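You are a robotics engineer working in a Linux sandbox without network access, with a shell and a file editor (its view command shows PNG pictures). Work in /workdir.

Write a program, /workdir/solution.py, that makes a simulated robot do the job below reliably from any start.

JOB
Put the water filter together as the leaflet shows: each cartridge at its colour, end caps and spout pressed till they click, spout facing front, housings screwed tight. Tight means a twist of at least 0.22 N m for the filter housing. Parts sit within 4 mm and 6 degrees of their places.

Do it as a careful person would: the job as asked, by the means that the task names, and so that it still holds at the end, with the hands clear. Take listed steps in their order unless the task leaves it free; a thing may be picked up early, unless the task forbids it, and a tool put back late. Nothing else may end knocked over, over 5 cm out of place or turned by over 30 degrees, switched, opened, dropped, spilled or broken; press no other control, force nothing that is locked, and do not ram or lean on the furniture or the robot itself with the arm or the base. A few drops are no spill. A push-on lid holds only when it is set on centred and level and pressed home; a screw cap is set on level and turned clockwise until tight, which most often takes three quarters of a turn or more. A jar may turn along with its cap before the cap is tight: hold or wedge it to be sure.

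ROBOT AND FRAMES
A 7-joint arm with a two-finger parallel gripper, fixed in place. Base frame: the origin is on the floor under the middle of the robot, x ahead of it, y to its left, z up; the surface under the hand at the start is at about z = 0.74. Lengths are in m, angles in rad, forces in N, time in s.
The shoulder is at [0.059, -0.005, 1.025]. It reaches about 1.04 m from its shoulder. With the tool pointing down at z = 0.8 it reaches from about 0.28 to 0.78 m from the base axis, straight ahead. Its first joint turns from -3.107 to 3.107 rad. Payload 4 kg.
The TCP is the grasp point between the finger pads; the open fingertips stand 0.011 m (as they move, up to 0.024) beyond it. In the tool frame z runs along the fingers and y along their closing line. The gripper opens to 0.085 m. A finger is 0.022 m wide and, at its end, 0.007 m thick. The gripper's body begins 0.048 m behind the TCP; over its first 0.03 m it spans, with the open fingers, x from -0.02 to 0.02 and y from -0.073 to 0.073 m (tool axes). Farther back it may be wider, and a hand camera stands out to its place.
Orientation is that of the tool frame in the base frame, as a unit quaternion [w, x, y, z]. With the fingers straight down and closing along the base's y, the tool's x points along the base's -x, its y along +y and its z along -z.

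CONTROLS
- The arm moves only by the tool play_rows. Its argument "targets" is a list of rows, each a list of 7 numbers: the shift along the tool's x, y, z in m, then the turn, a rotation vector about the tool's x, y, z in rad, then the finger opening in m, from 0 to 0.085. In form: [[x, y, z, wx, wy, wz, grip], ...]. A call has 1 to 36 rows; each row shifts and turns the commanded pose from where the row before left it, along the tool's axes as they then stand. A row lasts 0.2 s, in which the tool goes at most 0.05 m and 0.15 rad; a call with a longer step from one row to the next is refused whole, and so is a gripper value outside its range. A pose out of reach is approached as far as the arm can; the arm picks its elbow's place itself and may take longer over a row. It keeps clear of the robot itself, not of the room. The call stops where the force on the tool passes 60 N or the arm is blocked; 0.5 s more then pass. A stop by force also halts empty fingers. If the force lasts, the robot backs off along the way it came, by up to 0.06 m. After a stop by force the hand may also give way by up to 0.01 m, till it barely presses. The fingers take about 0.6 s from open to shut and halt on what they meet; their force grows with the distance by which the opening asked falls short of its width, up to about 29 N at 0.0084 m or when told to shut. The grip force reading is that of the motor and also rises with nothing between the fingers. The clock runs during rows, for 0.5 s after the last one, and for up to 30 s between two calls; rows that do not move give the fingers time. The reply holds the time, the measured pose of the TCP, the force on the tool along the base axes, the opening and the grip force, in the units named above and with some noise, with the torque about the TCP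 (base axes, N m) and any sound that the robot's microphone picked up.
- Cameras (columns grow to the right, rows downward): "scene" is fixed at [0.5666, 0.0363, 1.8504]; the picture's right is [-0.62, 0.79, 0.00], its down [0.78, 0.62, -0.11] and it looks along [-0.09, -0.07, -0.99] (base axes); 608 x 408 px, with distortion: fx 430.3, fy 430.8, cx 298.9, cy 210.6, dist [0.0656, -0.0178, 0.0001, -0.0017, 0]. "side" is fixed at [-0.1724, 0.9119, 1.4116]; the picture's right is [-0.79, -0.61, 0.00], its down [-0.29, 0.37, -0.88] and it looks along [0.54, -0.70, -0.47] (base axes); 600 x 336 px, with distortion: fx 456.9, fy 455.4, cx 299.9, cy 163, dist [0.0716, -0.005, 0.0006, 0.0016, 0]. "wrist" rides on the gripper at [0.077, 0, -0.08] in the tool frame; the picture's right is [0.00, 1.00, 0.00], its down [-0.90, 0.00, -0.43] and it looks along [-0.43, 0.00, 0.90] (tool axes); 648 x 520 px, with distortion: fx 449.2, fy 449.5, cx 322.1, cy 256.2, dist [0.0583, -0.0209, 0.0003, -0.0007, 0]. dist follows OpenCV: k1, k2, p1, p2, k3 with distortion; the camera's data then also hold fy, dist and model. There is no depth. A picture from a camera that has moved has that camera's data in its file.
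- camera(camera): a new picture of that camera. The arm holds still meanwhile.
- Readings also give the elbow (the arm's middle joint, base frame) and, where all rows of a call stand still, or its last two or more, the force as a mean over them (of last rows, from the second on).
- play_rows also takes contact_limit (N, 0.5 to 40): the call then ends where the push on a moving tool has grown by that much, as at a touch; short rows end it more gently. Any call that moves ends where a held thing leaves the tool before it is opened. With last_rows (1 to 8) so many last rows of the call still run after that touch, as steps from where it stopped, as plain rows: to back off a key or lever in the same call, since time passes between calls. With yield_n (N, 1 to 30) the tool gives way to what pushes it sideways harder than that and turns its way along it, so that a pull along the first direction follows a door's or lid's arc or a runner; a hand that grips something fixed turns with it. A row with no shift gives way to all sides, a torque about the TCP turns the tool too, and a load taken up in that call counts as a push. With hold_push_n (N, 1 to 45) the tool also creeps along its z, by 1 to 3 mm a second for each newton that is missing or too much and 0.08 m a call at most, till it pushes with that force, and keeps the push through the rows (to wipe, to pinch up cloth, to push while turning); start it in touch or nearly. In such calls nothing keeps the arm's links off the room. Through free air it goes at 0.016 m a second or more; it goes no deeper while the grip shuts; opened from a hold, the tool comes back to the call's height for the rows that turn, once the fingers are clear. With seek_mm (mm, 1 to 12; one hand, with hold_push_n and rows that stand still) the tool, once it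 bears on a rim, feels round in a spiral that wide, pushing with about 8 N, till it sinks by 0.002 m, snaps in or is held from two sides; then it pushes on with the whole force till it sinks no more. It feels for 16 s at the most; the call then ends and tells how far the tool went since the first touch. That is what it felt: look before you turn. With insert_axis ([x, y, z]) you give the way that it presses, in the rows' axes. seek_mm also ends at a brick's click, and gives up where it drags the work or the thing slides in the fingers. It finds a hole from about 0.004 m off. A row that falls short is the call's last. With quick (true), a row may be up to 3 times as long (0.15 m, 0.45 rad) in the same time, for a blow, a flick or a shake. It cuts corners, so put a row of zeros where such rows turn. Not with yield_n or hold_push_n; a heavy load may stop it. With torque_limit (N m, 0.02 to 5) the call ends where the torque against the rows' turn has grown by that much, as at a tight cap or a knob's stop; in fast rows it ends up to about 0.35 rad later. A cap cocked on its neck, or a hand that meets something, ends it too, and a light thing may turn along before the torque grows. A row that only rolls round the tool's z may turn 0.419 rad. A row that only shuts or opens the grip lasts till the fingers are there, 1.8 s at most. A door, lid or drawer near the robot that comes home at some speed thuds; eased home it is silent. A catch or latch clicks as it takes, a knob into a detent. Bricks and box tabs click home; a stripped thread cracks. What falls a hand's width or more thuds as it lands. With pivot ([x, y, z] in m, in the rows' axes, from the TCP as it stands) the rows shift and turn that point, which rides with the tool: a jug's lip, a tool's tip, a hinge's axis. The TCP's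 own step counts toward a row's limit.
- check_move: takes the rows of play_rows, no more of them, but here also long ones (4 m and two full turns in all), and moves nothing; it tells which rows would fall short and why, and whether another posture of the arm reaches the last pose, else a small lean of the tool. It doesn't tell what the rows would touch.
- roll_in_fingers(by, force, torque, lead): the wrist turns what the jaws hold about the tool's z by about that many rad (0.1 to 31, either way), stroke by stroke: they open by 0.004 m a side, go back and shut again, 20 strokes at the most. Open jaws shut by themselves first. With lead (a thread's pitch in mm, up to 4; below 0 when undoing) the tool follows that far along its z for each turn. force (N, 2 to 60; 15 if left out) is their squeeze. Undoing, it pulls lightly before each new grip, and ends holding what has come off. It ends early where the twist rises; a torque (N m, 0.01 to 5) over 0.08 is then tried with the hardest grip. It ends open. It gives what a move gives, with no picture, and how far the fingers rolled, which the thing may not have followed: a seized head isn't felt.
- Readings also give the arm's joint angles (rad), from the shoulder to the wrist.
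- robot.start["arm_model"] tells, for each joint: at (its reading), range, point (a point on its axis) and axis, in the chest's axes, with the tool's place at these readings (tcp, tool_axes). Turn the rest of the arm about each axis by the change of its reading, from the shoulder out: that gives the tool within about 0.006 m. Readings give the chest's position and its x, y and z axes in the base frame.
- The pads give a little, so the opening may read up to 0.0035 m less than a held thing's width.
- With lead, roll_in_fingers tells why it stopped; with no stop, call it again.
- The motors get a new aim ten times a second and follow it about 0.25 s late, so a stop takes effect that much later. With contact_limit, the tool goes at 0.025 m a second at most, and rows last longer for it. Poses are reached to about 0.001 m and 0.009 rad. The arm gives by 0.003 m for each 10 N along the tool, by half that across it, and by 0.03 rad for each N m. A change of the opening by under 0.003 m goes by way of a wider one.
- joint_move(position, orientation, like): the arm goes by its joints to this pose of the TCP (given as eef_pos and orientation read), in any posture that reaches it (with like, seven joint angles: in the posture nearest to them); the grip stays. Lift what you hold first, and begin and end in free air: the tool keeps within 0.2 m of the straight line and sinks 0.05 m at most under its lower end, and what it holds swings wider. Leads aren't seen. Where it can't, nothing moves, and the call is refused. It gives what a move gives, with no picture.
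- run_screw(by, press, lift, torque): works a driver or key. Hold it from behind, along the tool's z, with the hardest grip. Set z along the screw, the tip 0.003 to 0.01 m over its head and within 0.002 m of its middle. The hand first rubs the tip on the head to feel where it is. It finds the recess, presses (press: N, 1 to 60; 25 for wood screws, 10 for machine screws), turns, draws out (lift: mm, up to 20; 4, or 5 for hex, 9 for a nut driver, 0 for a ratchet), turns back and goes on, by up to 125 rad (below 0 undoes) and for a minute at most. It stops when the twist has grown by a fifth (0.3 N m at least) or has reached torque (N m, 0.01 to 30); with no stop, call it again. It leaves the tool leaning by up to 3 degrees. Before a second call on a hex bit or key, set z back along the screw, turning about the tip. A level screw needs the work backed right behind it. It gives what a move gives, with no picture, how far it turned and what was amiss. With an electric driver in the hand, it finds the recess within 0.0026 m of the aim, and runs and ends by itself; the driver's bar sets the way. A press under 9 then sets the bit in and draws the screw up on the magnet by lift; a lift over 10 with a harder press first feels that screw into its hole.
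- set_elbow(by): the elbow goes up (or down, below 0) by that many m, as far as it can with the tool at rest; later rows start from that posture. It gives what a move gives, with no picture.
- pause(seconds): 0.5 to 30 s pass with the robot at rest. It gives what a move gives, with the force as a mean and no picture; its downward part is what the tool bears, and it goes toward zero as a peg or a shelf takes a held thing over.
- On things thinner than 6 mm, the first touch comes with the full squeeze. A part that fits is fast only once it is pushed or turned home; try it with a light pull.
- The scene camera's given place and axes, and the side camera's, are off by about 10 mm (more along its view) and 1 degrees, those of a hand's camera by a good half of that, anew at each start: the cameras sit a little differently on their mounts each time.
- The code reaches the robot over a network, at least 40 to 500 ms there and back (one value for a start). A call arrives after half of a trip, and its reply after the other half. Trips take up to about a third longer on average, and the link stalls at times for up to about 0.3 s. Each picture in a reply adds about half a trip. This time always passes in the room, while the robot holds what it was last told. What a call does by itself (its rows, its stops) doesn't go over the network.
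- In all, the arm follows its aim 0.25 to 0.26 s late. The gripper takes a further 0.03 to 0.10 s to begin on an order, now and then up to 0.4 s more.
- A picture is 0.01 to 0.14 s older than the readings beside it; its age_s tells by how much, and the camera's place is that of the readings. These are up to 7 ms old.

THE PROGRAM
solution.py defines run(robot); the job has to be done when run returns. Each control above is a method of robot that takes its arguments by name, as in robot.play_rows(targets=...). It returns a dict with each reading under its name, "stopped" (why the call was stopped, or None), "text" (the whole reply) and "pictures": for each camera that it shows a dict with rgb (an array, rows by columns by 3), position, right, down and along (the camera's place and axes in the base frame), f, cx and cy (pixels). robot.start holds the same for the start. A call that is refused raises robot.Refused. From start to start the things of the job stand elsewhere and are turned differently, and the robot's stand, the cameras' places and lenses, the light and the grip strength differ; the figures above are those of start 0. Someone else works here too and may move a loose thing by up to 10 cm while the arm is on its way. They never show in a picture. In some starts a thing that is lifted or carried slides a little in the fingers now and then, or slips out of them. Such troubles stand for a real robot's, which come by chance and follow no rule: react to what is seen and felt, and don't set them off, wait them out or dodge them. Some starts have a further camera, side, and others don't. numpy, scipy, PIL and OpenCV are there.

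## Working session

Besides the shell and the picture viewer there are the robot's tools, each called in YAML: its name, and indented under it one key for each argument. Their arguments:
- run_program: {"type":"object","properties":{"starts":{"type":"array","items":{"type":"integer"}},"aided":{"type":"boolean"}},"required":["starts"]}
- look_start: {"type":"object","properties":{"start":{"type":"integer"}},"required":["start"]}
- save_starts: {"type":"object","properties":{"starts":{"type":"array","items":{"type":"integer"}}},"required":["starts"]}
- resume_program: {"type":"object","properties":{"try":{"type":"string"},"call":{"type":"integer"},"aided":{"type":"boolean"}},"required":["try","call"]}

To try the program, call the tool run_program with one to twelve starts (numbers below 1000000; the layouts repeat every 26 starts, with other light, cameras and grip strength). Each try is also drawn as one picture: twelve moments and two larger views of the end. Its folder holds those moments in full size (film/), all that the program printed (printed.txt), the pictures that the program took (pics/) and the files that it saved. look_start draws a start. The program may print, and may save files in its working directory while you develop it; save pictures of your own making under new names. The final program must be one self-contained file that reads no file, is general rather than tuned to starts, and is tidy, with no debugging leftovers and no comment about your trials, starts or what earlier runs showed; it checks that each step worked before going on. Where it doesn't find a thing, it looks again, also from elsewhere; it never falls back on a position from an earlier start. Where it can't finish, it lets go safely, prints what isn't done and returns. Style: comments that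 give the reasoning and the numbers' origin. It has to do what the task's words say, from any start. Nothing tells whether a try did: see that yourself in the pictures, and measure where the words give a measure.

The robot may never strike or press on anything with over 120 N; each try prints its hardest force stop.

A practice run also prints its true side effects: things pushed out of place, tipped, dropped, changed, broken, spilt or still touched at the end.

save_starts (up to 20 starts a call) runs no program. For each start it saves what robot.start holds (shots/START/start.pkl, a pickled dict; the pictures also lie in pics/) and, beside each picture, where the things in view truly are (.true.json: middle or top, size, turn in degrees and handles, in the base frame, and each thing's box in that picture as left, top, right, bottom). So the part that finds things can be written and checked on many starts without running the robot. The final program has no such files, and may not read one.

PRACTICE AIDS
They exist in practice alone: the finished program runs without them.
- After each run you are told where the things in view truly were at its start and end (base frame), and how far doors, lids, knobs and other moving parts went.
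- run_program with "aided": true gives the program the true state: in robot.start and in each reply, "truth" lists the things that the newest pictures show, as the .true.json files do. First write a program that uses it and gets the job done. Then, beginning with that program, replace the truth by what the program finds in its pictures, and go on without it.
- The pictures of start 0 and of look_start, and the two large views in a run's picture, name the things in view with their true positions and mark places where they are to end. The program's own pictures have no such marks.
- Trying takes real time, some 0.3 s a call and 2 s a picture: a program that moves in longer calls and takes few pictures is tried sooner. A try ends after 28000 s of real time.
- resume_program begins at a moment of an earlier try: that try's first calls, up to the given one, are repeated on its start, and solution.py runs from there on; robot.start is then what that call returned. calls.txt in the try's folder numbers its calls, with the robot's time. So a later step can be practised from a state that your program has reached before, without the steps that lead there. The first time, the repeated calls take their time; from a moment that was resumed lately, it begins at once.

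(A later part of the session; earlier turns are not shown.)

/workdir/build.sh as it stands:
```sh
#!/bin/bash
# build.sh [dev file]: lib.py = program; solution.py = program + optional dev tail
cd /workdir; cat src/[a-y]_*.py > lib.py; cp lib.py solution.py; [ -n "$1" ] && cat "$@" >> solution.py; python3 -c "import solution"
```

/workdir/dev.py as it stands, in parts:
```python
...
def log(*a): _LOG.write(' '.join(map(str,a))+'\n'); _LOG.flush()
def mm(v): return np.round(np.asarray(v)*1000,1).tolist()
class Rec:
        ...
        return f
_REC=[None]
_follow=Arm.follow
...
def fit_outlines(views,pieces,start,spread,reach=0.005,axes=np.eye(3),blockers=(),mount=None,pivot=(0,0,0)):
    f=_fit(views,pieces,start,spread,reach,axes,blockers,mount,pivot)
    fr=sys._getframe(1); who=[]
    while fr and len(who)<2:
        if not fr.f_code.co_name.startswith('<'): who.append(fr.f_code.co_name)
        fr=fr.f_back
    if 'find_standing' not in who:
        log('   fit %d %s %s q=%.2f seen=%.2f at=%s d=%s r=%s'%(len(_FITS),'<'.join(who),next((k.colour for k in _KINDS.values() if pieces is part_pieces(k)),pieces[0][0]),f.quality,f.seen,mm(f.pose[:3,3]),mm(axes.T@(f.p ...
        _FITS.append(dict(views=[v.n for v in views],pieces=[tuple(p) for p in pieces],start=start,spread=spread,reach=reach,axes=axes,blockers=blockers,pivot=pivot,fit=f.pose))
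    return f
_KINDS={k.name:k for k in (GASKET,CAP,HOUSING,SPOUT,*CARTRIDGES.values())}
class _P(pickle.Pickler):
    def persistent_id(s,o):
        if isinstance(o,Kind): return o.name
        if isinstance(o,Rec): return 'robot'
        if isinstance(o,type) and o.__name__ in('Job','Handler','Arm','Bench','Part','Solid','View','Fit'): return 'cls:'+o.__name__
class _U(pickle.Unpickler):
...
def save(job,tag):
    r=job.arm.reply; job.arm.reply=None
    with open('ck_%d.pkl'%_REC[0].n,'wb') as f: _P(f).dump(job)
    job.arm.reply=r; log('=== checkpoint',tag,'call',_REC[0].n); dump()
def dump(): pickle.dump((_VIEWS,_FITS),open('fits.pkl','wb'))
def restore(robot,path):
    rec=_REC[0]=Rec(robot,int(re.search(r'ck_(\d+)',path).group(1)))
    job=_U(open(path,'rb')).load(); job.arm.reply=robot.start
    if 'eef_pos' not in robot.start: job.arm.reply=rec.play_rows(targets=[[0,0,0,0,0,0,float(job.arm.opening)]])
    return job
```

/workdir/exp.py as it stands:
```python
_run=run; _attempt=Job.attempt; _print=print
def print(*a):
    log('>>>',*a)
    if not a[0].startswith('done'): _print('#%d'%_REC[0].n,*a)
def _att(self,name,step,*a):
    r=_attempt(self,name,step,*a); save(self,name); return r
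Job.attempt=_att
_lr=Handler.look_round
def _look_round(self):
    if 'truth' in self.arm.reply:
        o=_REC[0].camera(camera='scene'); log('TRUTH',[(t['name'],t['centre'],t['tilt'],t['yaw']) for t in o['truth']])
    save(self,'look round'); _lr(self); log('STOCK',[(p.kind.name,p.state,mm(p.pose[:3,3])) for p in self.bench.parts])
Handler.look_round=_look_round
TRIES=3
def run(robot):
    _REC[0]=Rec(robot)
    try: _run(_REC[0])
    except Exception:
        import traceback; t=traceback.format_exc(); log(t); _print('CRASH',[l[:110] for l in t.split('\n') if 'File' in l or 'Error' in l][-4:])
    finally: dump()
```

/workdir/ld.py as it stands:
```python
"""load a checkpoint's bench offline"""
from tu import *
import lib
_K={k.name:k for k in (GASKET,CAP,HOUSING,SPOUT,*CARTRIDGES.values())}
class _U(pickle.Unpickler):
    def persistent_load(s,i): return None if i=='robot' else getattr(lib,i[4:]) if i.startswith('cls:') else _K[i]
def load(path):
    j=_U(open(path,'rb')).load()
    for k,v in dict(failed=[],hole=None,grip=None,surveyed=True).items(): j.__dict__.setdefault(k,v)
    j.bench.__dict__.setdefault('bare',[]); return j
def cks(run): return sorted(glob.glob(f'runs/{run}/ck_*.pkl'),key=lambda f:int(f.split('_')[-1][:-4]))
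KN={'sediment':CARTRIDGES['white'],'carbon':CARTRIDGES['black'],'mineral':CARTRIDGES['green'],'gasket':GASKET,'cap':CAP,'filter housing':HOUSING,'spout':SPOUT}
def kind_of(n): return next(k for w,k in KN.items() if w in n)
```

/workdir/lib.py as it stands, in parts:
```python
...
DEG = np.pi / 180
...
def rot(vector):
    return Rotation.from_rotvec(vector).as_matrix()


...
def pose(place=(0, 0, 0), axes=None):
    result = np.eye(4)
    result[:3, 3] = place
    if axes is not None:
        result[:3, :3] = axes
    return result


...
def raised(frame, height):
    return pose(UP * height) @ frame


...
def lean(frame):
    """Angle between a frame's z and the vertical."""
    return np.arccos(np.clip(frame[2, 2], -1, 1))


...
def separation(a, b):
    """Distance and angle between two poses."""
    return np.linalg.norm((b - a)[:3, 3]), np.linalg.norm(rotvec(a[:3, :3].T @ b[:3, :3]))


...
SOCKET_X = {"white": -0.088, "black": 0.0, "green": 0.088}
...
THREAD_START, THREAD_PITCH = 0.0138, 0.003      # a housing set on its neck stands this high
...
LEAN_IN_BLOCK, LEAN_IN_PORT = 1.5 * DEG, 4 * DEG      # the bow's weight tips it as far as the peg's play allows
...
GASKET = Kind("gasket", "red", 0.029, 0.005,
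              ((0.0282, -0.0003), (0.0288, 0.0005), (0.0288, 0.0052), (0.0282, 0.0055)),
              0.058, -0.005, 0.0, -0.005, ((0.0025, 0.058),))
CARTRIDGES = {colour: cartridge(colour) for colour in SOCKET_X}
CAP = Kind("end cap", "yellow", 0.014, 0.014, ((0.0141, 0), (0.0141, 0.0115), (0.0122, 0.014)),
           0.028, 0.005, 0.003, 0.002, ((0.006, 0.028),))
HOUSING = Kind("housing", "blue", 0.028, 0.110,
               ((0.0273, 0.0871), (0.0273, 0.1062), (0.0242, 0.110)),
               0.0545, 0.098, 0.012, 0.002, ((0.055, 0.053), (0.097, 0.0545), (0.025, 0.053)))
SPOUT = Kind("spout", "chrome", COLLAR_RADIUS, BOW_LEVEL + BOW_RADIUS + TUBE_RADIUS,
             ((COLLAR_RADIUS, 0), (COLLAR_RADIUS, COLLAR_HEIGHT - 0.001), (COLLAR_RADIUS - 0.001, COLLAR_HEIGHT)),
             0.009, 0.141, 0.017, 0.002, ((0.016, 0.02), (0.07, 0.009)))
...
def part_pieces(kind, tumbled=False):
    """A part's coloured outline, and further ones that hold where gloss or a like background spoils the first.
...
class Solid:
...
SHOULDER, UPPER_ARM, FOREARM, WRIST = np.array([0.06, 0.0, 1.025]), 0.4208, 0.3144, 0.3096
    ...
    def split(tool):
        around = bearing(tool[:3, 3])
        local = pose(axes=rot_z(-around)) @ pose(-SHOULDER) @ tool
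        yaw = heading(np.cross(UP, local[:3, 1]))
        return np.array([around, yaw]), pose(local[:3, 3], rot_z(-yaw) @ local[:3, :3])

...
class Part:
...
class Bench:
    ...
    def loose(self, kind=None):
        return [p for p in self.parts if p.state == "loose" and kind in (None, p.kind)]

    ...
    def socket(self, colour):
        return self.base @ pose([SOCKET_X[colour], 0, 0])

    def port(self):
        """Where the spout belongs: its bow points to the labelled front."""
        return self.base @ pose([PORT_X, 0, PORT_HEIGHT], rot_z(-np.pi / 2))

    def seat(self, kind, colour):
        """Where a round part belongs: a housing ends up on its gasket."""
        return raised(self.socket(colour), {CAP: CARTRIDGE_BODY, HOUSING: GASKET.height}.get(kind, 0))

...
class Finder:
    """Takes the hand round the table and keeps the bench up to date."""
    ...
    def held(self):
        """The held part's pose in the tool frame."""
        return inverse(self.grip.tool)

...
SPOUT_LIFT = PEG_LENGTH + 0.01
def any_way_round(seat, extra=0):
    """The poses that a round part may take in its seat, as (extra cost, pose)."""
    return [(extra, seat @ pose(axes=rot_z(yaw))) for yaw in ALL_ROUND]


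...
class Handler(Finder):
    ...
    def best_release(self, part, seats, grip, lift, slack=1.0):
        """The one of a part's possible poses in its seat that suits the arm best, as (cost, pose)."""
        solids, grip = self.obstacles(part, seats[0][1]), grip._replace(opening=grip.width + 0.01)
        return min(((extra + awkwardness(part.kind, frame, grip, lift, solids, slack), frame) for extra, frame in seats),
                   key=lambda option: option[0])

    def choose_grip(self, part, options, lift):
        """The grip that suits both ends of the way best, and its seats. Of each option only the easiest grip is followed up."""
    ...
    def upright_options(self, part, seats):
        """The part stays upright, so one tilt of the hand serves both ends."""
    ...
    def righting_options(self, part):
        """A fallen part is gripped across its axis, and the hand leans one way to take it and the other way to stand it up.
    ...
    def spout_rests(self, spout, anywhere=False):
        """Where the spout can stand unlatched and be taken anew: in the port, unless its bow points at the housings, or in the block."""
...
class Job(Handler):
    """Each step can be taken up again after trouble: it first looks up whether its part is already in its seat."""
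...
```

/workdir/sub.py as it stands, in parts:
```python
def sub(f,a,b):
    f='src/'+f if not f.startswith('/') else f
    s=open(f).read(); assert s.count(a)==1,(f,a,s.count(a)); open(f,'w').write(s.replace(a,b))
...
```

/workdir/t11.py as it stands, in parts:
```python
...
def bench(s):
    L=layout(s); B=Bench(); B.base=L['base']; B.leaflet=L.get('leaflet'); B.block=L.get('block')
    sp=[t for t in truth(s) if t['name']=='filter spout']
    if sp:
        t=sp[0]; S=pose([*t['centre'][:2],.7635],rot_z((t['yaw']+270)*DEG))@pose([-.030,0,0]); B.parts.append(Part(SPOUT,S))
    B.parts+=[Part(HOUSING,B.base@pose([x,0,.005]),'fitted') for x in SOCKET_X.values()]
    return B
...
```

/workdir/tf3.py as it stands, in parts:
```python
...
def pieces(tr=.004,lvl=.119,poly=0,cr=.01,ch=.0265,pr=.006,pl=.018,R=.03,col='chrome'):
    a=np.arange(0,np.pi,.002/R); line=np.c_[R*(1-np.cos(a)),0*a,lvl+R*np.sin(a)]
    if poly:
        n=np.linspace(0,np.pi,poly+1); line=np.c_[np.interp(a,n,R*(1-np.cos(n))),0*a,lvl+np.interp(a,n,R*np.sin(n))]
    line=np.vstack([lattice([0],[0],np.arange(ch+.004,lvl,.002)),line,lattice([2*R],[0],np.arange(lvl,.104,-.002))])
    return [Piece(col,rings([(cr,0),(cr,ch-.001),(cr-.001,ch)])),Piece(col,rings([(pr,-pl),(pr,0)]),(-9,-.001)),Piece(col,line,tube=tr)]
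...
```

```bash
cd /workdir && cat tu.py sub.py ov.py; ls runs | tail -50
```

```text
from ov import *
def cases(pattern='02[01]'):
    for d in sorted(glob.glob(f'runs/{pattern}_start*')):
        T=pickle.load(open(d+'/tumbled.pkl','rb')); R=Run(d[5:]+'/')
        for t,ns in T['things']: yield d[5:],R,t,ns,T
if __name__=='__main__':
    ims=[];lab=[]
    for d,R,t,ns,T in cases():
        c=np.array(t['centre']); moved=t['tilt']>5 or (('cap' in t['name'] and abs(c[2]-.747)>.002))
        if not moved: continue
        v=R.view(ns[0]); p=v.project(c).astype(int); h=int(v.pixels_per_metre(c)*(max(t['size'])*.62+.012))
        im=cv2.copyMakeBorder(v.rgb[...,::-1].astype(np.uint8),h,h,h,h,0)[p[1]:p[1]+2*h,p[0]:p[0]+2*h]
        ims.append(cv2.resize(im,(200,200))); lab.append('%d %s t%d'%(len(ims)-1,d[2]+d[9:],t['tilt']))
    cv2.imwrite('v/a.png',mont(ims,8,1,lab)); print(len(ims))
def sub(f,a,b):
    f='src/'+f if not f.startswith('/') else f
    s=open(f).read(); assert s.count(a)==1,(f,a,s.count(a)); open(f,'w').write(s.replace(a,b))
def between(f,a,b,new):
    f='src/'+f; s=open(f).read(); i=s.index(a); j=s.index(b,i) if b else len(s); open(f,'w').write(s[:i]+new+s[j:])
A,B,C,D,E,F,G,H,I='a_geo.py b_parts.py c_see.py d_room.py e_arm.py f_bench.py g_find.py h_handle.py i_steps.py'.split()
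"""ov.py run fit... : overlay fits"""
from lib import *
import pickle,json,glob,sys
from mont import mont
class Run:
    def __init__(s,run):
        s.d=glob.glob(f'runs/{run}'+('' if run[-1]=='/' else '*'))[0]; V,s.fits=pickle.load(open(s.d+'/fits.pkl','rb')); s.V={v[0]:v for v in V}
        s.files=sorted(glob.glob(s.d+'/pics/*_wrist.png'),key=lambda f:int(f.split('/')[-1].split('_')[0]))
        s.files=dict(zip([v[0] for v in V][::-1],s.files[::-1]))
    def view(s,n):
        f=s.files[n]; p=json.load(open(f[:-3]+'json')); p['rgb']=cv2.imread(f)[...,::-1]
        _,op,wood,mount=s.V[n]; v=View(p,op,mount); v.wood=wood; v.n=n; return v
def draw(v,pieces,frame,col=(0,255,0),im=None,k=2):
    if im is None: im=cv2.resize(v.rgb[...,::-1].astype(np.uint8),None,fx=k,fy=k,interpolation=cv2.INTER_CUBIC)
    for pc in pieces:
        p,_=silhouette(v,frame,Piece(*pc))
        for x in (v.project(carry(frame,p))+.5)*k-.5: cv2.circle(im,(int(round(x[0])),int(round(x[1]))),1,col,-1)
    return im
if __name__=='__main__':
    R=Run(sys.argv[1]); ims=[]
    for a in sys.argv[2:]:
        if a[0]=='p': ims.append(cv2.resize(R.view(int(a[1:])).rgb[...,::-1].astype(np.uint8),None,fx=2,fy=2)); continue
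        f=R.fits[int(a)]; v=R.view(f['views'][0]); ims.append(draw(v,f['pieces'],f['fit']))
    n=len(ims); c=1 if n==1 else 2 if n<=4 else 3 if n<=9 else 4
    cv2.imwrite('v/a.png',mont(ims,c,{1:1,2:.6,3:.4,4:.3}[c],sys.argv[2:]))
014_start12
014_start15
014_start18
014_start2
014_start22
014_start24
014_start3
014_start5
014_start7
014_start9
015_start0
015_start1
015_start2
015_start3
016_start1
016_start2
017_start0
017_start1
017_start2
017_start3
018_start1
018_start10
018_start12
018_start15
018_start18
018_start2
018_start3
018_start5
018_start7
018_start9
019_start10
019_start11
019_start13
019_start14
019_start15
019_start16
019_start17
019_start19
019_start4
019_start5
019_start6
019_start8
020_start20
020_start21
020_start23
020_start25
021_start20
021_start21
021_start23
021_start25
```

```bash
cd /workdir && cat > tp.py <<'EOF'
"""offline: righting planner on the tumbled scenes"""
from ld import *
import time
from multiprocessing import Pool
from ld import _K
def seats_for(b,kind):
    c='black' if kind not in CARTRIDGES.values() else kind.colour
    if kind is SPOUT: return None,SPOUT_LIFT
    if kind is GASKET: return [s for d in np.arange(.006,.013,.002) for s in any_way_round(raised(b.socket(c),d),50*d)],.028
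    if kind is CAP: return any_way_round(b.seat(CAP,c)),.02
    if kind is HOUSING: return any_way_round(raised(b.socket(c),THREAD_START)),.095
    return any_way_round(b.socket(c)),.03
def right(job,part):
    b=job.bench; out=[]; seats,lift=seats_for(b,part.kind)
    for k in range(5):
        t0=time.process_time()
        if part.kind is SPOUT: seats=[(0,b.port())]+job.spout_rests(part)
        up=part.upright
        try: grip,goals=job.choose_grip(part,job.upright_options(part,seats) if up else job.righting_options(part),lift)
        except Trouble as e: out.append('FAIL(%.0fs)'%(time.process_time()-t0)); return False,out
        if up: out.append('up(%.1fs)'%(time.process_time()-t0)); return True,out
        tool=part.pose@grip.tool
        cost,frame=job.best_release(part,goals,grip,.03)
        t2=frame@grip.tool
        out.append('L%d/t%d>L%d/t%d w%d(%.0fs)'%(lean(part.pose)/DEG,np.arccos(-tool[2,2])/DEG,lean(frame)/DEG,np.arccos(-t2[2,2])/DEG,grip.width*1000,time.process_time()-t0))
        if part.kind is GASKET: frame=pose(np.r_[frame[:2,3],b.table])
        part.pose=frame
    return False,out
def scene(d):
    job=load(cks(d)[-1]); b=job.bench; F=pickle.load(open(f'runs/{d}/found.pkl','rb')); b.bare=F[-1]; out=[d]
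    b.parts=[Part(_K[n],p,s) for n,p,s in F[:-1]]
    for part in list(b.parts):
        if not part.upright:
            keep=part.pose; ok,o=right(job,part); part.pose=keep
            out.append('  %s %s r=%.2f %s'%(part.kind.name[:7],np.round(part.centre,3),np.linalg.norm((part.centre-SHOULDER)[:2]),' '.join(o)))
    return '\n'.join(out)
if __name__=='__main__':
    cv2.setNumThreads(1)
    print('\n'.join(Pool(2).map(scene,[d[5:] for d in sorted(glob.glob('runs/02[01]_start*'))],1)))
EOF
export OMP_NUM_THREADS=1; time python3 tp.py
```

```text
020_start20
  housing [0.576 0.057 0.768] r=0.52 L90/t34>L90/t35 w53(7s) L90/t34>L0/t55 w53(2s) up(0.2s)
  housing [ 0.751 -0.011  0.768] r=0.69 L90/t15>L89/t4 w53(5s) L89/t34>L0/t55 w53(1s) up(0.2s)
  spout [ 0.378 -0.104  0.756] r=0.33 FAIL(1s)
  white c [ 0.617 -0.149  0.758] r=0.58 L89/t15>L90/t5 w36(5s) L90/t37>L0/t55 w36(3s) up(0.2s)
  green c [ 0.597 -0.012  0.786] r=0.54 L89/t15>L90/t4 w36(8s) L90/t35>L0/t55 w36(2s) up(0.4s)
020_start21
  housing [ 0.612 -0.098  0.768] r=0.56 L89/t44>L0/t45 w54(3s) up(0.1s)
  housing [0.695 0.328 0.768] r=0.71 L90/t14>L90/t14 w53(4s) L90/t34>L0/t55 w53(2s) up(0.2s)
  spout [ 0.578 -0.004  0.758] r=0.52 FAIL(2s)
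  white c [0.448 0.169 0.773] r=0.42 L113/t28>L90/t5 w36(5s) L90/t24>L0/t65 w36(2s) up(0.2s)
  black c [0.665 0.186 0.758] r=0.63 L90/t5>L90/t5 w36(5s) L90/t44>L0/t45 w36(2s) up(0.3s)
  green c [0.601 0.265 0.758] r=0.60 L90/t35>L0/t55 w36(5s) up(0.2s)
020_start23
  housing [ 0.607 -0.062  0.768] r=0.55 L90/t30>L90/t4 w53(7s) L90/t37>L0/t55 w53(2s) up(0.1s)
  spout [0.598 0.083 0.775] r=0.54 L77/t30>L0/t65 w20(3s) up(0.6s)
  white c [ 0.643 -0.325  0.758] r=0.67 L89/t34>L0/t55 w36(2s) up(0.2s)
  green c [ 0.5   -0.026  0.758] r=0.44 L89/t25>L90/t24 w36(6s) L90/t37>L0/t55 w36(2s) up(0.2s)
020_start25
  housing [ 0.475 -0.19   0.782] r=0.46 L106/t50>L0/t65 w54(5s) up(0.1s)
  housing [ 0.704 -0.227  0.769] r=0.68 L90/t24>L90/t25 w53(5s) L90/t35>L0/t55 w53(2s) up(0.1s)
  spout [0.365 0.051 0.746] r=0.31 L93/t11>L89/t15 w20(2s) L89/t24>L0/t65 w20(2s) up(0.3s)
  green c [ 0.599 -0.232  0.758] r=0.59 FAIL(5s)
021_start20
  gasket [0.467 0.011 0.765] r=0.41 L56/t32>L0/t24 w58(2s) up(2.8s)
  gasket [ 0.562 -0.12   0.765] r=0.52 L55/t9>L0/t65 w58(1s) up(2.3s)
  end cap [ 0.602 -0.056  0.775] r=0.55 FAIL(1s)
021_start21
  gasket [0.479 0.056 0.781] r=0.42 FAIL(1s)
  gasket [0.438 0.148 0.762] r=0.41 L46/t31>L0/t15 w58(2s) up(2.7s)
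  end cap [0.487 0.091 0.775] r=0.44 FAIL(2s)
021_start23
  gasket [0.423 0.014 0.766] r=0.36 L58/t33>L0/t24 w58(1s) up(2.0s)
021_start25
  gasket [ 0.46  -0.114  0.78 ] r=0.42 L19/t13>L0/t15 w58(2s) up(3.2s)
  end cap [ 0.448 -0.074  0.774] r=0.40 FAIL(1s)
real	1m11.614s
user	2m12.636s
sys	0m5.123s
```

```bash
cd /workdir && cat > tp2.py <<'EOF'
"""offline: plan of all upright steps on the surveyed layouts"""
from tp import *
def scene(d):
    job=load(cks(d)[0]); b=job.bench; out=[d]; t0=time.process_time()
    for kind in (GASKET,'c',CAP,HOUSING):
        for c in SOCKET_X:
            k=CARTRIDGES[c] if kind=='c' else kind
            if k is GASKET: seats,lift=[s for dd in np.arange(.006,.013,.002) for s in any_way_round(raised(b.socket(c),dd),50*dd)],.028
            elif k is CAP: seats,lift=any_way_round(b.seat(CAP,c)),.02
            elif k is HOUSING: seats,lift=any_way_round(raised(b.socket(c),THREAD_START)),.095
            else: seats,lift=any_way_round(b.socket(c)),.03
            if not b.loose(k): out.append('none'); continue
            part=min(b.loose(k),key=lambda p:np.linalg.norm(p.pose[:3,3]-SHOULDER))
            try:
                grip,goals=job.choose_grip(part,job.upright_options(part,seats),lift); out.append('%d'%(np.arccos(-grip.tool[2,2])/DEG+.5))
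            except Trouble: out.append('FAIL')
            part.pose,part.state=b.seat(k,c),'fitted'
        out.append('|')
    part=b.loose(SPOUT)[0]
    for _ in range(3):
        seats=[(0,b.port())]+job.spout_rests(part)
        try: grip,goals=job.choose_grip(part,job.upright_options(part,seats),SPOUT_LIFT)
        except Trouble: out.append('FAIL'); break
        cost,frame=job.best_release(part,goals,grip,SPOUT_LIFT); a=separation(frame,b.port())[1]/DEG
        out.append('t%d y%d a%d'%(np.arccos(-grip.tool[2,2])/DEG*np.sign(grip.tool[2,0])+.5,grip.tool[0,0]<0,a+.5))
        if a<5: break
        part.pose=frame@pose(axes=rot([0,LEAN_IN_PORT,0]))
    return ' '.join(out)+' (%.0fs)'%(time.process_time()-t0)
if __name__=='__main__':
    cv2.setNumThreads(1)
    print('\n'.join(Pool(2).map(scene,[d[5:] for d in sorted(glob.glob('runs/01[89]_start*')+glob.glob('runs/020_start*'))],1)))
EOF
export OMP_NUM_THREADS=1; time python3 tp2.py
```

```text
multiprocessing.pool.RemoteTraceback: 
"""
Traceback (most recent call last):
  File "/workdir/tp2.py", line 19, in scene
    part=b.loose(SPOUT)[0]
         ~~~~~~~~~~~~~~^^^
IndexError: list index out of range
"""

The above exception was the direct cause of the following exception:

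Traceback (most recent call last):
  File "/workdir/tp2.py", line 31, in <module>
    print('\n'.join(Pool(2).map(scene,[d[5:] for d in sorted(glob.glob('runs/01[89]_start*')+glob.glob('runs/020_start*'))],1)))
                    ~~~~~~~~~~~^^^^^^^^^^^^^^^^^^^^^^^^^^^^^^^^^^^^^^^^^^^^^^^^^^^^^^^^^^^^^^^^^^^^^^^^^^^^^^^^^^^^^^^^^^^^^^^
IndexError: list index out of range

real	1m29.550s
user	2m54.713s
sys	0m0.121s
```

```bash
cd /workdir && sed -i "s/+glob.glob('runs\/020_start\*')//; s/    part=b.loose(SPOUT)\[0\]/    if not b.loose(SPOUT): return ' '.join(out)+' no spout'\n    part=b.loose(SPOUT)[0]/" tp2.py && export OMP_NUM_THREADS=1; time python3 tp2.py
```

```text
018_start1 5 5 0 | 10 20 10 | 0 0 15 | 0 0 0 | t15 y1 a0 (9s)
018_start10 5 0 5 | 10 25 15 | 0 0 10 | 0 0 0 | t0 y1 a0 (7s)
018_start12 0 0 0 | 15 20 0 | 0 0 0 | 0 0 0 | t5 y1 a0 (5s)
018_start15 5 5 0 | 25 30 5 | 0 5 10 | 0 5 0 | t-4 y1 a45 t0 y0 a0 (11s)
018_start18 0 0 0 | 10 10 0 | 0 0 0 | 0 0 5 | t25 y1 a30 t-19 y1 a0 (7s)
018_start2 0 5 0 | 15 15 0 | 0 0 5 | 0 0 0 | t20 y1 a0 (7s)
018_start3 0 0 0 | 15 30 5 | 0 0 0 | 0 0 0 | t-29 y0 a0 (8s)
018_start5 0 0 0 | 5 30 0 | 0 0 10 | 0 0 5 | t-34 y0 a0 (6s)
018_start7 0 0 0 | 0 10 0 | 0 0 0 | 0 0 0 | t25 y1 a0 (7s)
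018_start9 0 0 0 | 15 20 10 | 0 5 10 | 0 0 15 | t30 y1 a15 t-4 y1 a0 (8s)
019_start10 5 0 5 | 10 25 15 | 0 0 10 | 0 0 0 | t0 y1 a0 (9s)
019_start11 0 5 0 | 5 30 0 | 5 0 10 | 10 0 0 | t15 y1 a0 (9s)
019_start13 5 5 0 | 10 25 5 | 0 0 10 | 0 0 0 | t0 y1 a0 (10s)
019_start14 0 0 0 | 0 20 5 | 0 0 10 | 0 0 5 | t10 y1 a0 (6s)
019_start15 5 5 0 | 25 30 5 | 0 5 10 | 0 5 0 | t-4 y1 a45 t0 y0 a0 (9s)
019_start16 5 5 0 | 10 30 20 | 0 5 5 | 0 0 0 | t10 y1 a0 (9s)
019_start17 0 5 0 | 5 25 0 | 0 5 5 | 0 0 0 | t30 y1 a0 (7s)
019_start19 0 0 0 | 15 30 10 | 0 0 10 | 5 0 0 | t15 y1 a0 (9s)
019_start4 0 5 0 | 10 30 5 | 0 0 15 | 0 0 5 | t10 y1 a0 (8s)
019_start5 0 0 0 | 5 30 0 | 0 0 10 | 0 0 5 | t-34 y0 a0 (7s)
019_start6 0 0 0 | 5 15 5 | 0 0 10 | 0 0 0 | t-14 y0 a0 (7s)
019_start8 0 0 0 | 20 25 0 | 0 0 0 | 0 0 0 | t20 y1 a0 (6s)
real	1m27.804s
user	2m53.507s
sys	0m0.116s
```

```bash
cd /workdir && python3 - <<'EOF'
from sub import *
sub('/workdir/dev.py',"('Job','Handler','Arm','Bench','Part','Solid','View','Fit')","('Job','Handler','Finder','Arm','Bench','Part','Solid','View','Fit','Grip','Piece')")
sub('/workdir/dev.py',"next((k.colour for k in _KINDS.values() if pieces is part_pieces(k)),pieces[0][0])","pieces[0][0]")
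sub('/workdir/dev.py',"    if 'find_standing' not in who:","    if 'find_standing' not in who and not (_QUIET[0]):")
sub('/workdir/dev.py',"_REC=[None]","_REC=[None]; _QUIET=[0]")
sub('/workdir/dev.py',"_KINDS={","""def _quiet(cls,name,show):
    f=getattr(cls,name)
    def _q(s,*a):
        _QUIET[0]+=1; t0=time.process_time()
        try: r=f(s,*a)
        finally: _QUIET[0]-=1
        log('   %s'%name,show(s,a,r),'(%.1fs)'%(time.process_time()-t0)); return r
    setattr(cls,name,_q)
def _pp(p): return '%s %s %s L%.0f'%(p.kind.name,p.state,mm(p.centre),lean(p.pose)/DEG)
_quiet(Handler,'check_hold',lambda s,a,r:'%s %s held=%s L%.1f'%(s.part.kind.name,r,mm(s.held[:3,3]),lean(s.part.pose)/DEG))
_quiet(Handler,'swing_of_spout',lambda s,a,r:r if r is None else '%.1f deg'%(r/DEG))
_quiet(Bench,'identify',lambda s,a,r:'%s near %s: %s'%(a[1].name,mm(a[2]),r and _pp(s.parts[-1])))
_quiet(Bench,'sightings',lambda s,a,r:'%s %s'%(a[1].name,[mm(p) for p in r]))
_quiet(Handler,'choose_grip',lambda s,a,r:'%s grip=%s tilt=%.0f w=%.0f'%(_pp(a[0]),mm(r[0].tool[:3,3]),np.arccos(-r[0].tool[2,2])/DEG,r[0].width*1000))
_KINDS={""")
sub('/workdir/dev.py',"    job=_U(open(path,'rb')).load(); job.arm.reply=robot.start","    job=_U(open(path,'rb')).load(); job.arm.reply=robot.start\n    for k,v in dict(failed=[],hole=None,grip=None,surveyed=True).items(): job.__dict__.setdefault(k,v)\n    job.bench.__dict__.setdefault('bare',[])")
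open('exp.py','w').write('''_run=run; _attempt=Job.attempt; _print=print
def print(*a):
    log('>>>',*a); e=sys.exc_info()[1]
    if e is not None and not isinstance(e,Trouble):
        import traceback; t=traceback.format_exc(); log(t); _print('CRASH',[l[-90:] for l in t.split('\\n') if 'File' in l][-2:])
    if not a[0].startswith('done'): _print('#%d'%_REC[0].n,*a)
def _att(self,name,step,*a):
    r=_attempt(self,name,step,*a); save(self,name); return r
Job.attempt=_att
_lr=Finder.look_round
def _look_round(self):
    if 'truth' in self.arm.reply:
        o=_REC[0].camera(camera='scene'); log('TRUTH',[(t['name'],t['centre'],t['tilt'],t['yaw']) for t in o['truth']])
    save(self,'look round'); _lr(self); log('STOCK',[_pp(p) for p in self.bench.parts]); save(self,'looked round')
Finder.look_round=_look_round
TRIES=4
def run(robot):
    _REC[0]=Rec(robot)
    try: _run(_REC[0])
    except Exception:
        import traceback; t=traceback.format_exc(); log(t); _print('CRASH',[l[:110] for l in t.split('\\n') if 'File' in l or 'Error' in l][-4:])
    finally: dump()
''')
EOF
./build.sh dev.py exp.py
```

```text
(no output)
```

run_program:
  starts: [1,5,11,15,19]
  aided: true

```text
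start 1: the program ran to its end; ended at 929 s after 398 calls; force stops 0; side effects: none; picture: runs/022_start1/film.png
truly, at the start (base frame, m): water filter base middle [0.576, 0.058, 0.763], turned -95.0 degrees; housing gasket middle [0.44, 0.494, 0.758], turned -72.0 degrees; sediment cartridge middle [0.678, 0.361, 0.786], turned -88.0 degrees; housing gasket middle [0.466, 0.413, 0.758], turned -72.0 degrees; carbon cartridge middle [0.658, 0.513, 0.786], turned -98.0 degrees; housing gasket middle [0.493, 0.332, 0.758], turned -72.0 degrees; mineral cartridge middle [0.717, 0.287, 0.786], turned -117.0 degrees; cartridge end cap middle [0.712, 0.416, 0.747], turned -95.0 degrees; filter housing middle [0.447, -0.178, 0.795], turned -80.0 degrees; cartridge end cap middle [0.589, 0.406, 0.747], turned -104.0 degrees; filter housing middle [0.589, -0.3, 0.795], turned -71.0 degrees; cartridge end cap middle [0.601, 0.307, 0.747], turned -99.0 degrees; filter housing middle [0.561, -0.17, 0.795], turned -120.0 degrees; filter spout middle [0.707, -0.327, 0.831], turned -126.0 degrees; water filter leaflet middle [0.81, -0.012, 0.873], turned -77.0 degrees; spout block middle [0.719, -0.336, 0.752], turned -126.0 degrees
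truly, at the end (base frame, m): water filter base middle [0.576, 0.058, 0.763], turned -95.0 degrees; housing gasket middle [0.57, -0.017, 0.77], turned -76.0 degrees; sediment cartridge middle [0.584, 0.158, 0.814], turned -63.0 degrees; housing gasket middle [0.577, 0.07, 0.77], turned -61.0 degrees; carbon cartridge middle [0.577, 0.069, 0.814], turned -89.0 degrees; housing gasket middle [0.585, 0.157, 0.77], turned -108.0 degrees; mineral cartridge middle [0.569, -0.017, 0.814], turned -137.0 degrees; cartridge end cap middle [0.569, -0.017, 0.86], turned -145.0 degrees; filter housing middle [0.585, 0.158, 0.828], turned -45.0 degrees; cartridge end cap middle [0.577, 0.069, 0.86], turned -140.0 degrees; filter housing middle [0.569, -0.018, 0.828], turned 8.0 degrees; cartridge end cap middle [0.584, 0.158, 0.86], turned -119.0 degrees; filter housing middle [0.577, 0.07, 0.828], turned -83.0 degrees; filter spout middle [0.536, -0.081, 0.854], turned -95.0 degrees; water filter leaflet middle [0.81, -0.012, 0.873], turned -77.0 degrees; spout block middle [0.718, -0.336, 0.752], turned -126.0 degrees
#398 the filter is assembled

start 5: the program ran to its end; ended at 1229 s after 528 calls; force stops 0; side effects: none; picture: runs/022_start5/film.png
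truly, at the start (base frame, m): water filter base middle [0.479, -0.006, 0.763], turned 150.0 degrees; housing gasket middle [0.451, 0.404, 0.758], turned -102.0 degrees; sediment cartridge middle [0.711, 0.24, 0.786], turned -102.0 degrees; housing gasket middle [0.434, 0.321, 0.758], turned -102.0 degrees; carbon cartridge middle [0.789, 0.421, 0.786], turned -91.0 degrees; housing gasket middle [0.417, 0.238, 0.758], turned -102.0 degrees; mineral cartridge middle [0.551, 0.169, 0.786], turned -71.0 degrees; cartridge end cap middle [0.649, 0.411, 0.747], turned -53.0 degrees; filter housing middle [0.426, -0.199, 0.795], turned -60.0 degrees; cartridge end cap middle [0.653, 0.329, 0.747], turned -29.0 degrees; filter housing middle [0.419, -0.312, 0.795], turned 32.0 degrees; cartridge end cap middle [0.542, 0.266, 0.747], turned -66.0 degrees; filter housing middle [0.698, -0.234, 0.795], turned -83.0 degrees; filter spout middle [0.608, -0.42, 0.831], turned -91.0 degrees; gasket rest middle [0.434, 0.321, 0.748], turned -102.0 degrees
truly, at the end (base frame, m): water filter base middle [0.48, -0.006, 0.763], turned 150.0 degrees; housing gasket middle [0.414, 0.031, 0.77], turned -71.0 degrees; sediment cartridge middle [0.567, -0.055, 0.814], turned -117.0 degrees; housing gasket middle [0.49, -0.011, 0.77], turned -118.0 degrees; carbon cartridge middle [0.49, -0.012, 0.814], turned 148.0 degrees; housing gasket middle [0.567, -0.055, 0.77], turned -117.0 degrees; mineral cartridge middle [0.414, 0.031, 0.814], turned -86.0 degrees; cartridge end cap middle [0.414, 0.031, 0.86], turned -100.0 degrees; filter housing middle [0.567, -0.055, 0.828], turned -41.0 degrees; cartridge end cap middle [0.49, -0.012, 0.86], turned -59.0 degrees; filter housing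 middle [0.49, -0.012, 0.828], turned 84.0 degrees; cartridge end cap middle [0.567, -0.055, 0.86], turned -96.0 degrees; filter housing middle [0.414, 0.032, 0.828], turned -74.0 degrees; filter spout middle [0.37, 0.088, 0.854], turned 151.0 degrees; gasket rest middle [0.434, 0.321, 0.748], turned -102.0 degrees
#151 cartridge at the black label: a move was stopped: stopped in row 13: the held thing left the tool; the commanded pose is now the measured one
#314 end cap at the green label: a move was stopped: stopped in row 11: the held thing left the tool; the commanded pose is now the measured one
#393 housing at the black label: the housing is not where it was
#528 the filter is assembled

start 11: the program ran to its end; ended at 986 s after 398 calls; force stops 0; side effects: none; picture: runs/022_start11/film.png
truly, at the start (base frame, m): water filter base middle [0.637, 0.029, 0.763], turned -167.0 degrees; housing gasket middle [0.417, 0.405, 0.758], turned -74.0 degrees; sediment cartridge middle [0.716, 0.198, 0.786], turned -82.0 degrees; housing gasket middle [0.44, 0.323, 0.758], turned -74.0 degrees; carbon cartridge middle [0.754, 0.455, 0.786], turned -100.0 degrees; housing gasket middle [0.463, 0.241, 0.758], turned -74.0 degrees; mineral cartridge middle [0.619, 0.194, 0.786], turned -100.0 degrees; cartridge end cap middle [0.685, 0.383, 0.747], turned 171.0 degrees; filter housing middle [0.641, -0.14, 0.795], turned -68.0 degrees; cartridge end cap middle [0.59, 0.375, 0.747], turned -85.0 degrees; filter housing middle [0.453, -0.236, 0.795], turned -90.0 degrees; cartridge end cap middle [0.681, 0.26, 0.747], turned -85.0 degrees; filter housing middle [0.623, -0.239, 0.795], turned -102.0 degrees; filter spout middle [0.658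, -0.422, 0.831], turned -128.0 degrees; spout block middle [0.67, -0.431, 0.752], turned -128.0 degrees
truly, at the end (base frame, m): water filter base middle [0.637, 0.029, 0.763], turned -167.0 degrees; housing gasket middle [0.563, 0.012, 0.77], turned -104.0 degrees; sediment cartridge middle [0.735, 0.053, 0.814], turned -99.0 degrees; housing gasket middle [0.649, 0.032, 0.77], turned -90.0 degrees; carbon cartridge middle [0.649, 0.032, 0.814], turned -161.0 degrees; housing gasket middle [0.734, 0.052, 0.77], turned -76.0 degrees; mineral cartridge middle [0.563, 0.012, 0.814], turned -116.0 degrees; cartridge end cap middle [0.563, 0.012, 0.86], turned 140.0 degrees; filter housing middle [0.649, 0.032, 0.828], turned -67.0 degrees; cartridge end cap middle [0.735, 0.053, 0.86], turned -116.0 degrees; filter housing middle [0.735, 0.052, 0.828], turned -105.0 degrees; cartridge end cap middle [0.649, 0.032, 0.86], turned -115.0 degrees; filter housing middle [0.563, 0.012, 0.828], turned -88.0 degrees; filter spout middle [0.493, 0.024, 0.854], turned -166.0 degrees; gasket rest middle [0.44, 0.323, 0.748], turned -74.0 degrees
#398 the filter is assembled

start 15: the program ran to its end; ended at 1743 s after 913 calls; force stops 2, the hardest at 69 N; side effects: none; picture: runs/022_start15/film.png
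truly, at the start (base frame, m): water filter base middle [0.549, 0.136, 0.763], turned 87.0 degrees; housing gasket middle [0.409, 0.553, 0.758], turned -63.0 degrees; sediment cartridge middle [0.796, 0.393, 0.786], turned 162.0 degrees; housing gasket middle [0.447, 0.477, 0.758], turned -63.0 degrees; carbon cartridge middle [0.717, 0.513, 0.786], turned -72.0 degrees; housing gasket middle [0.486, 0.402, 0.758], turned -63.0 degrees; mineral cartridge middle [0.679, 0.322, 0.786], turned -60.0 degrees; cartridge end cap middle [0.581, 0.531, 0.747], turned -94.0 degrees; filter housing middle [0.439, -0.116, 0.795], turned -64.0 degrees; cartridge end cap middle [0.603, 0.445, 0.747], turned -60.0 degrees; filter housing middle [0.516, -0.23, 0.795], turned -87.0 degrees; cartridge end cap middle [0.574, 0.387, 0.747], turned -57.0 degrees; filter housing middle [0.619, -0.146, 0.795], turned -83.0 degrees; filter spout middle [0.608, -0.282, 0.831], turned -93.0 degrees; gasket rest middle [0.447, 0.477, 0.748], turned -63.0 degrees
truly, at the end (base frame, m): water filter base middle [0.548, 0.136, 0.763], turned 87.0 degrees; housing gasket middle [0.553, 0.212, 0.77], turned -66.0 degrees; sediment cartridge middle [0.542, 0.037, 0.814], turned 174.0 degrees; housing gasket middle [0.548, 0.125, 0.77], turned -73.0 degrees; carbon cartridge middle [0.547, 0.124, 0.814], turned -135.0 degrees; housing gasket middle [0.543, 0.036, 0.77], turned -81.0 degrees; mineral cartridge middle [0.552, 0.212, 0.814], turned -48.0 degrees; cartridge end cap middle [0.552, 0.212, 0.86], turned -113.0 degrees; filter housing middle [0.543, 0.036, 0.828], turned -66.0 degrees; cartridge end cap middle [0.547, 0.124, 0.86], turned -94.0 degrees; filter housing middle [0.548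, 0.124, 0.828], turned -85.0 degrees; cartridge end cap middle [0.542, 0.037, 0.86], turned -90.0 degrees; filter housing middle [0.553, 0.212, 0.828], turned -37.0 degrees; filter spout middle [0.56, 0.299, 0.761], turned -96.0 degrees; water filter leaflet middle [0.821, 0.019, 0.873], turned -79.0 degrees; spout block middle [0.623, -0.282, 0.752], turned -93.0 degrees
#377 housing at the green label: the housing is not where it was
#719 spout: the spout did not go in
#759 spout: the fingers closed to 0 mm on the spout
#833 spout: the hand can't get at the spout
#909 spout: the hand can't get at the spout
#913 NOT done: spout

start 19: the program ran to its end; ended at 1342 s after 567 calls; force stops 0; side effects: none; picture: runs/022_start19/film.png
truly, at the start (base frame, m): water filter base middle [0.597, -0.07, 0.763], turned 165.0 degrees; housing gasket middle [0.531, 0.393, 0.758], turned -80.0 degrees; sediment cartridge middle [0.751, 0.261, 0.786], turned -67.0 degrees; housing gasket middle [0.545, 0.309, 0.758], turned -80.0 degrees; carbon cartridge middle [0.804, 0.392, 0.786], turned -87.0 degrees; housing gasket middle [0.559, 0.225, 0.758], turned -80.0 degrees; mineral cartridge middle [0.753, 0.16, 0.786], turned -125.0 degrees; cartridge end cap middle [0.706, 0.376, 0.747], turned -114.0 degrees; filter housing middle [0.477, -0.221, 0.795], turned -76.0 degrees; cartridge end cap middle [0.644, 0.325, 0.747], turned -103.0 degrees; filter housing middle [0.569, -0.32, 0.795], turned -119.0 degrees; cartridge end cap middle [0.658, 0.16, 0.747], turned -56.0 degrees; filter housing middle [0.636, -0.224, 0.795], turned -68.0 degrees; filter spout middle [0.65, -0.431, 0.831], turned -111.0 degrees; gasket rest middle [0.545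, 0.309, 0.748], turned -80.0 degrees
truly, at the end (base frame, m): water filter base middle [0.598, -0.071, 0.763], turned 165.0 degrees; housing gasket middle [0.524, -0.05, 0.77], turned -160.0 degrees; sediment cartridge middle [0.695, -0.097, 0.814], turned -96.0 degrees; housing gasket middle [0.609, -0.074, 0.77], turned -72.0 degrees; carbon cartridge middle [0.609, -0.074, 0.814], turned -87.0 degrees; housing gasket middle [0.694, -0.097, 0.77], turned -72.0 degrees; mineral cartridge middle [0.524, -0.051, 0.814], turned -111.0 degrees; cartridge end cap middle [0.524, -0.051, 0.86], turned -145.0 degrees; filter housing middle [0.694, -0.097, 0.828], turned -70.0 degrees; cartridge end cap middle [0.609, -0.074, 0.86], turned -133.0 degrees; filter housing middle [0.609, -0.074, 0.828], turned -113.0 degrees; cartridge end cap middle [0.695, -0.097, 0.86], turned -84.0 degrees; filter housing middle [0.524, -0.051, 0.828], turned -61.0 degrees; filter spout middle [0.468, -0.007, 0.854], turned 165.0 degrees; gasket rest middle [0.545, 0.309, 0.748], turned -80.0 degrees
#62 gasket at the white label: the gasket did not go in
#159 gasket at the black label: the gasket did not go in
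#238 gasket at the green label: a move was stopped: stopped in row 13: the held thing left the tool; the commanded pose is now the measured one
#567 the filter is assembled
```

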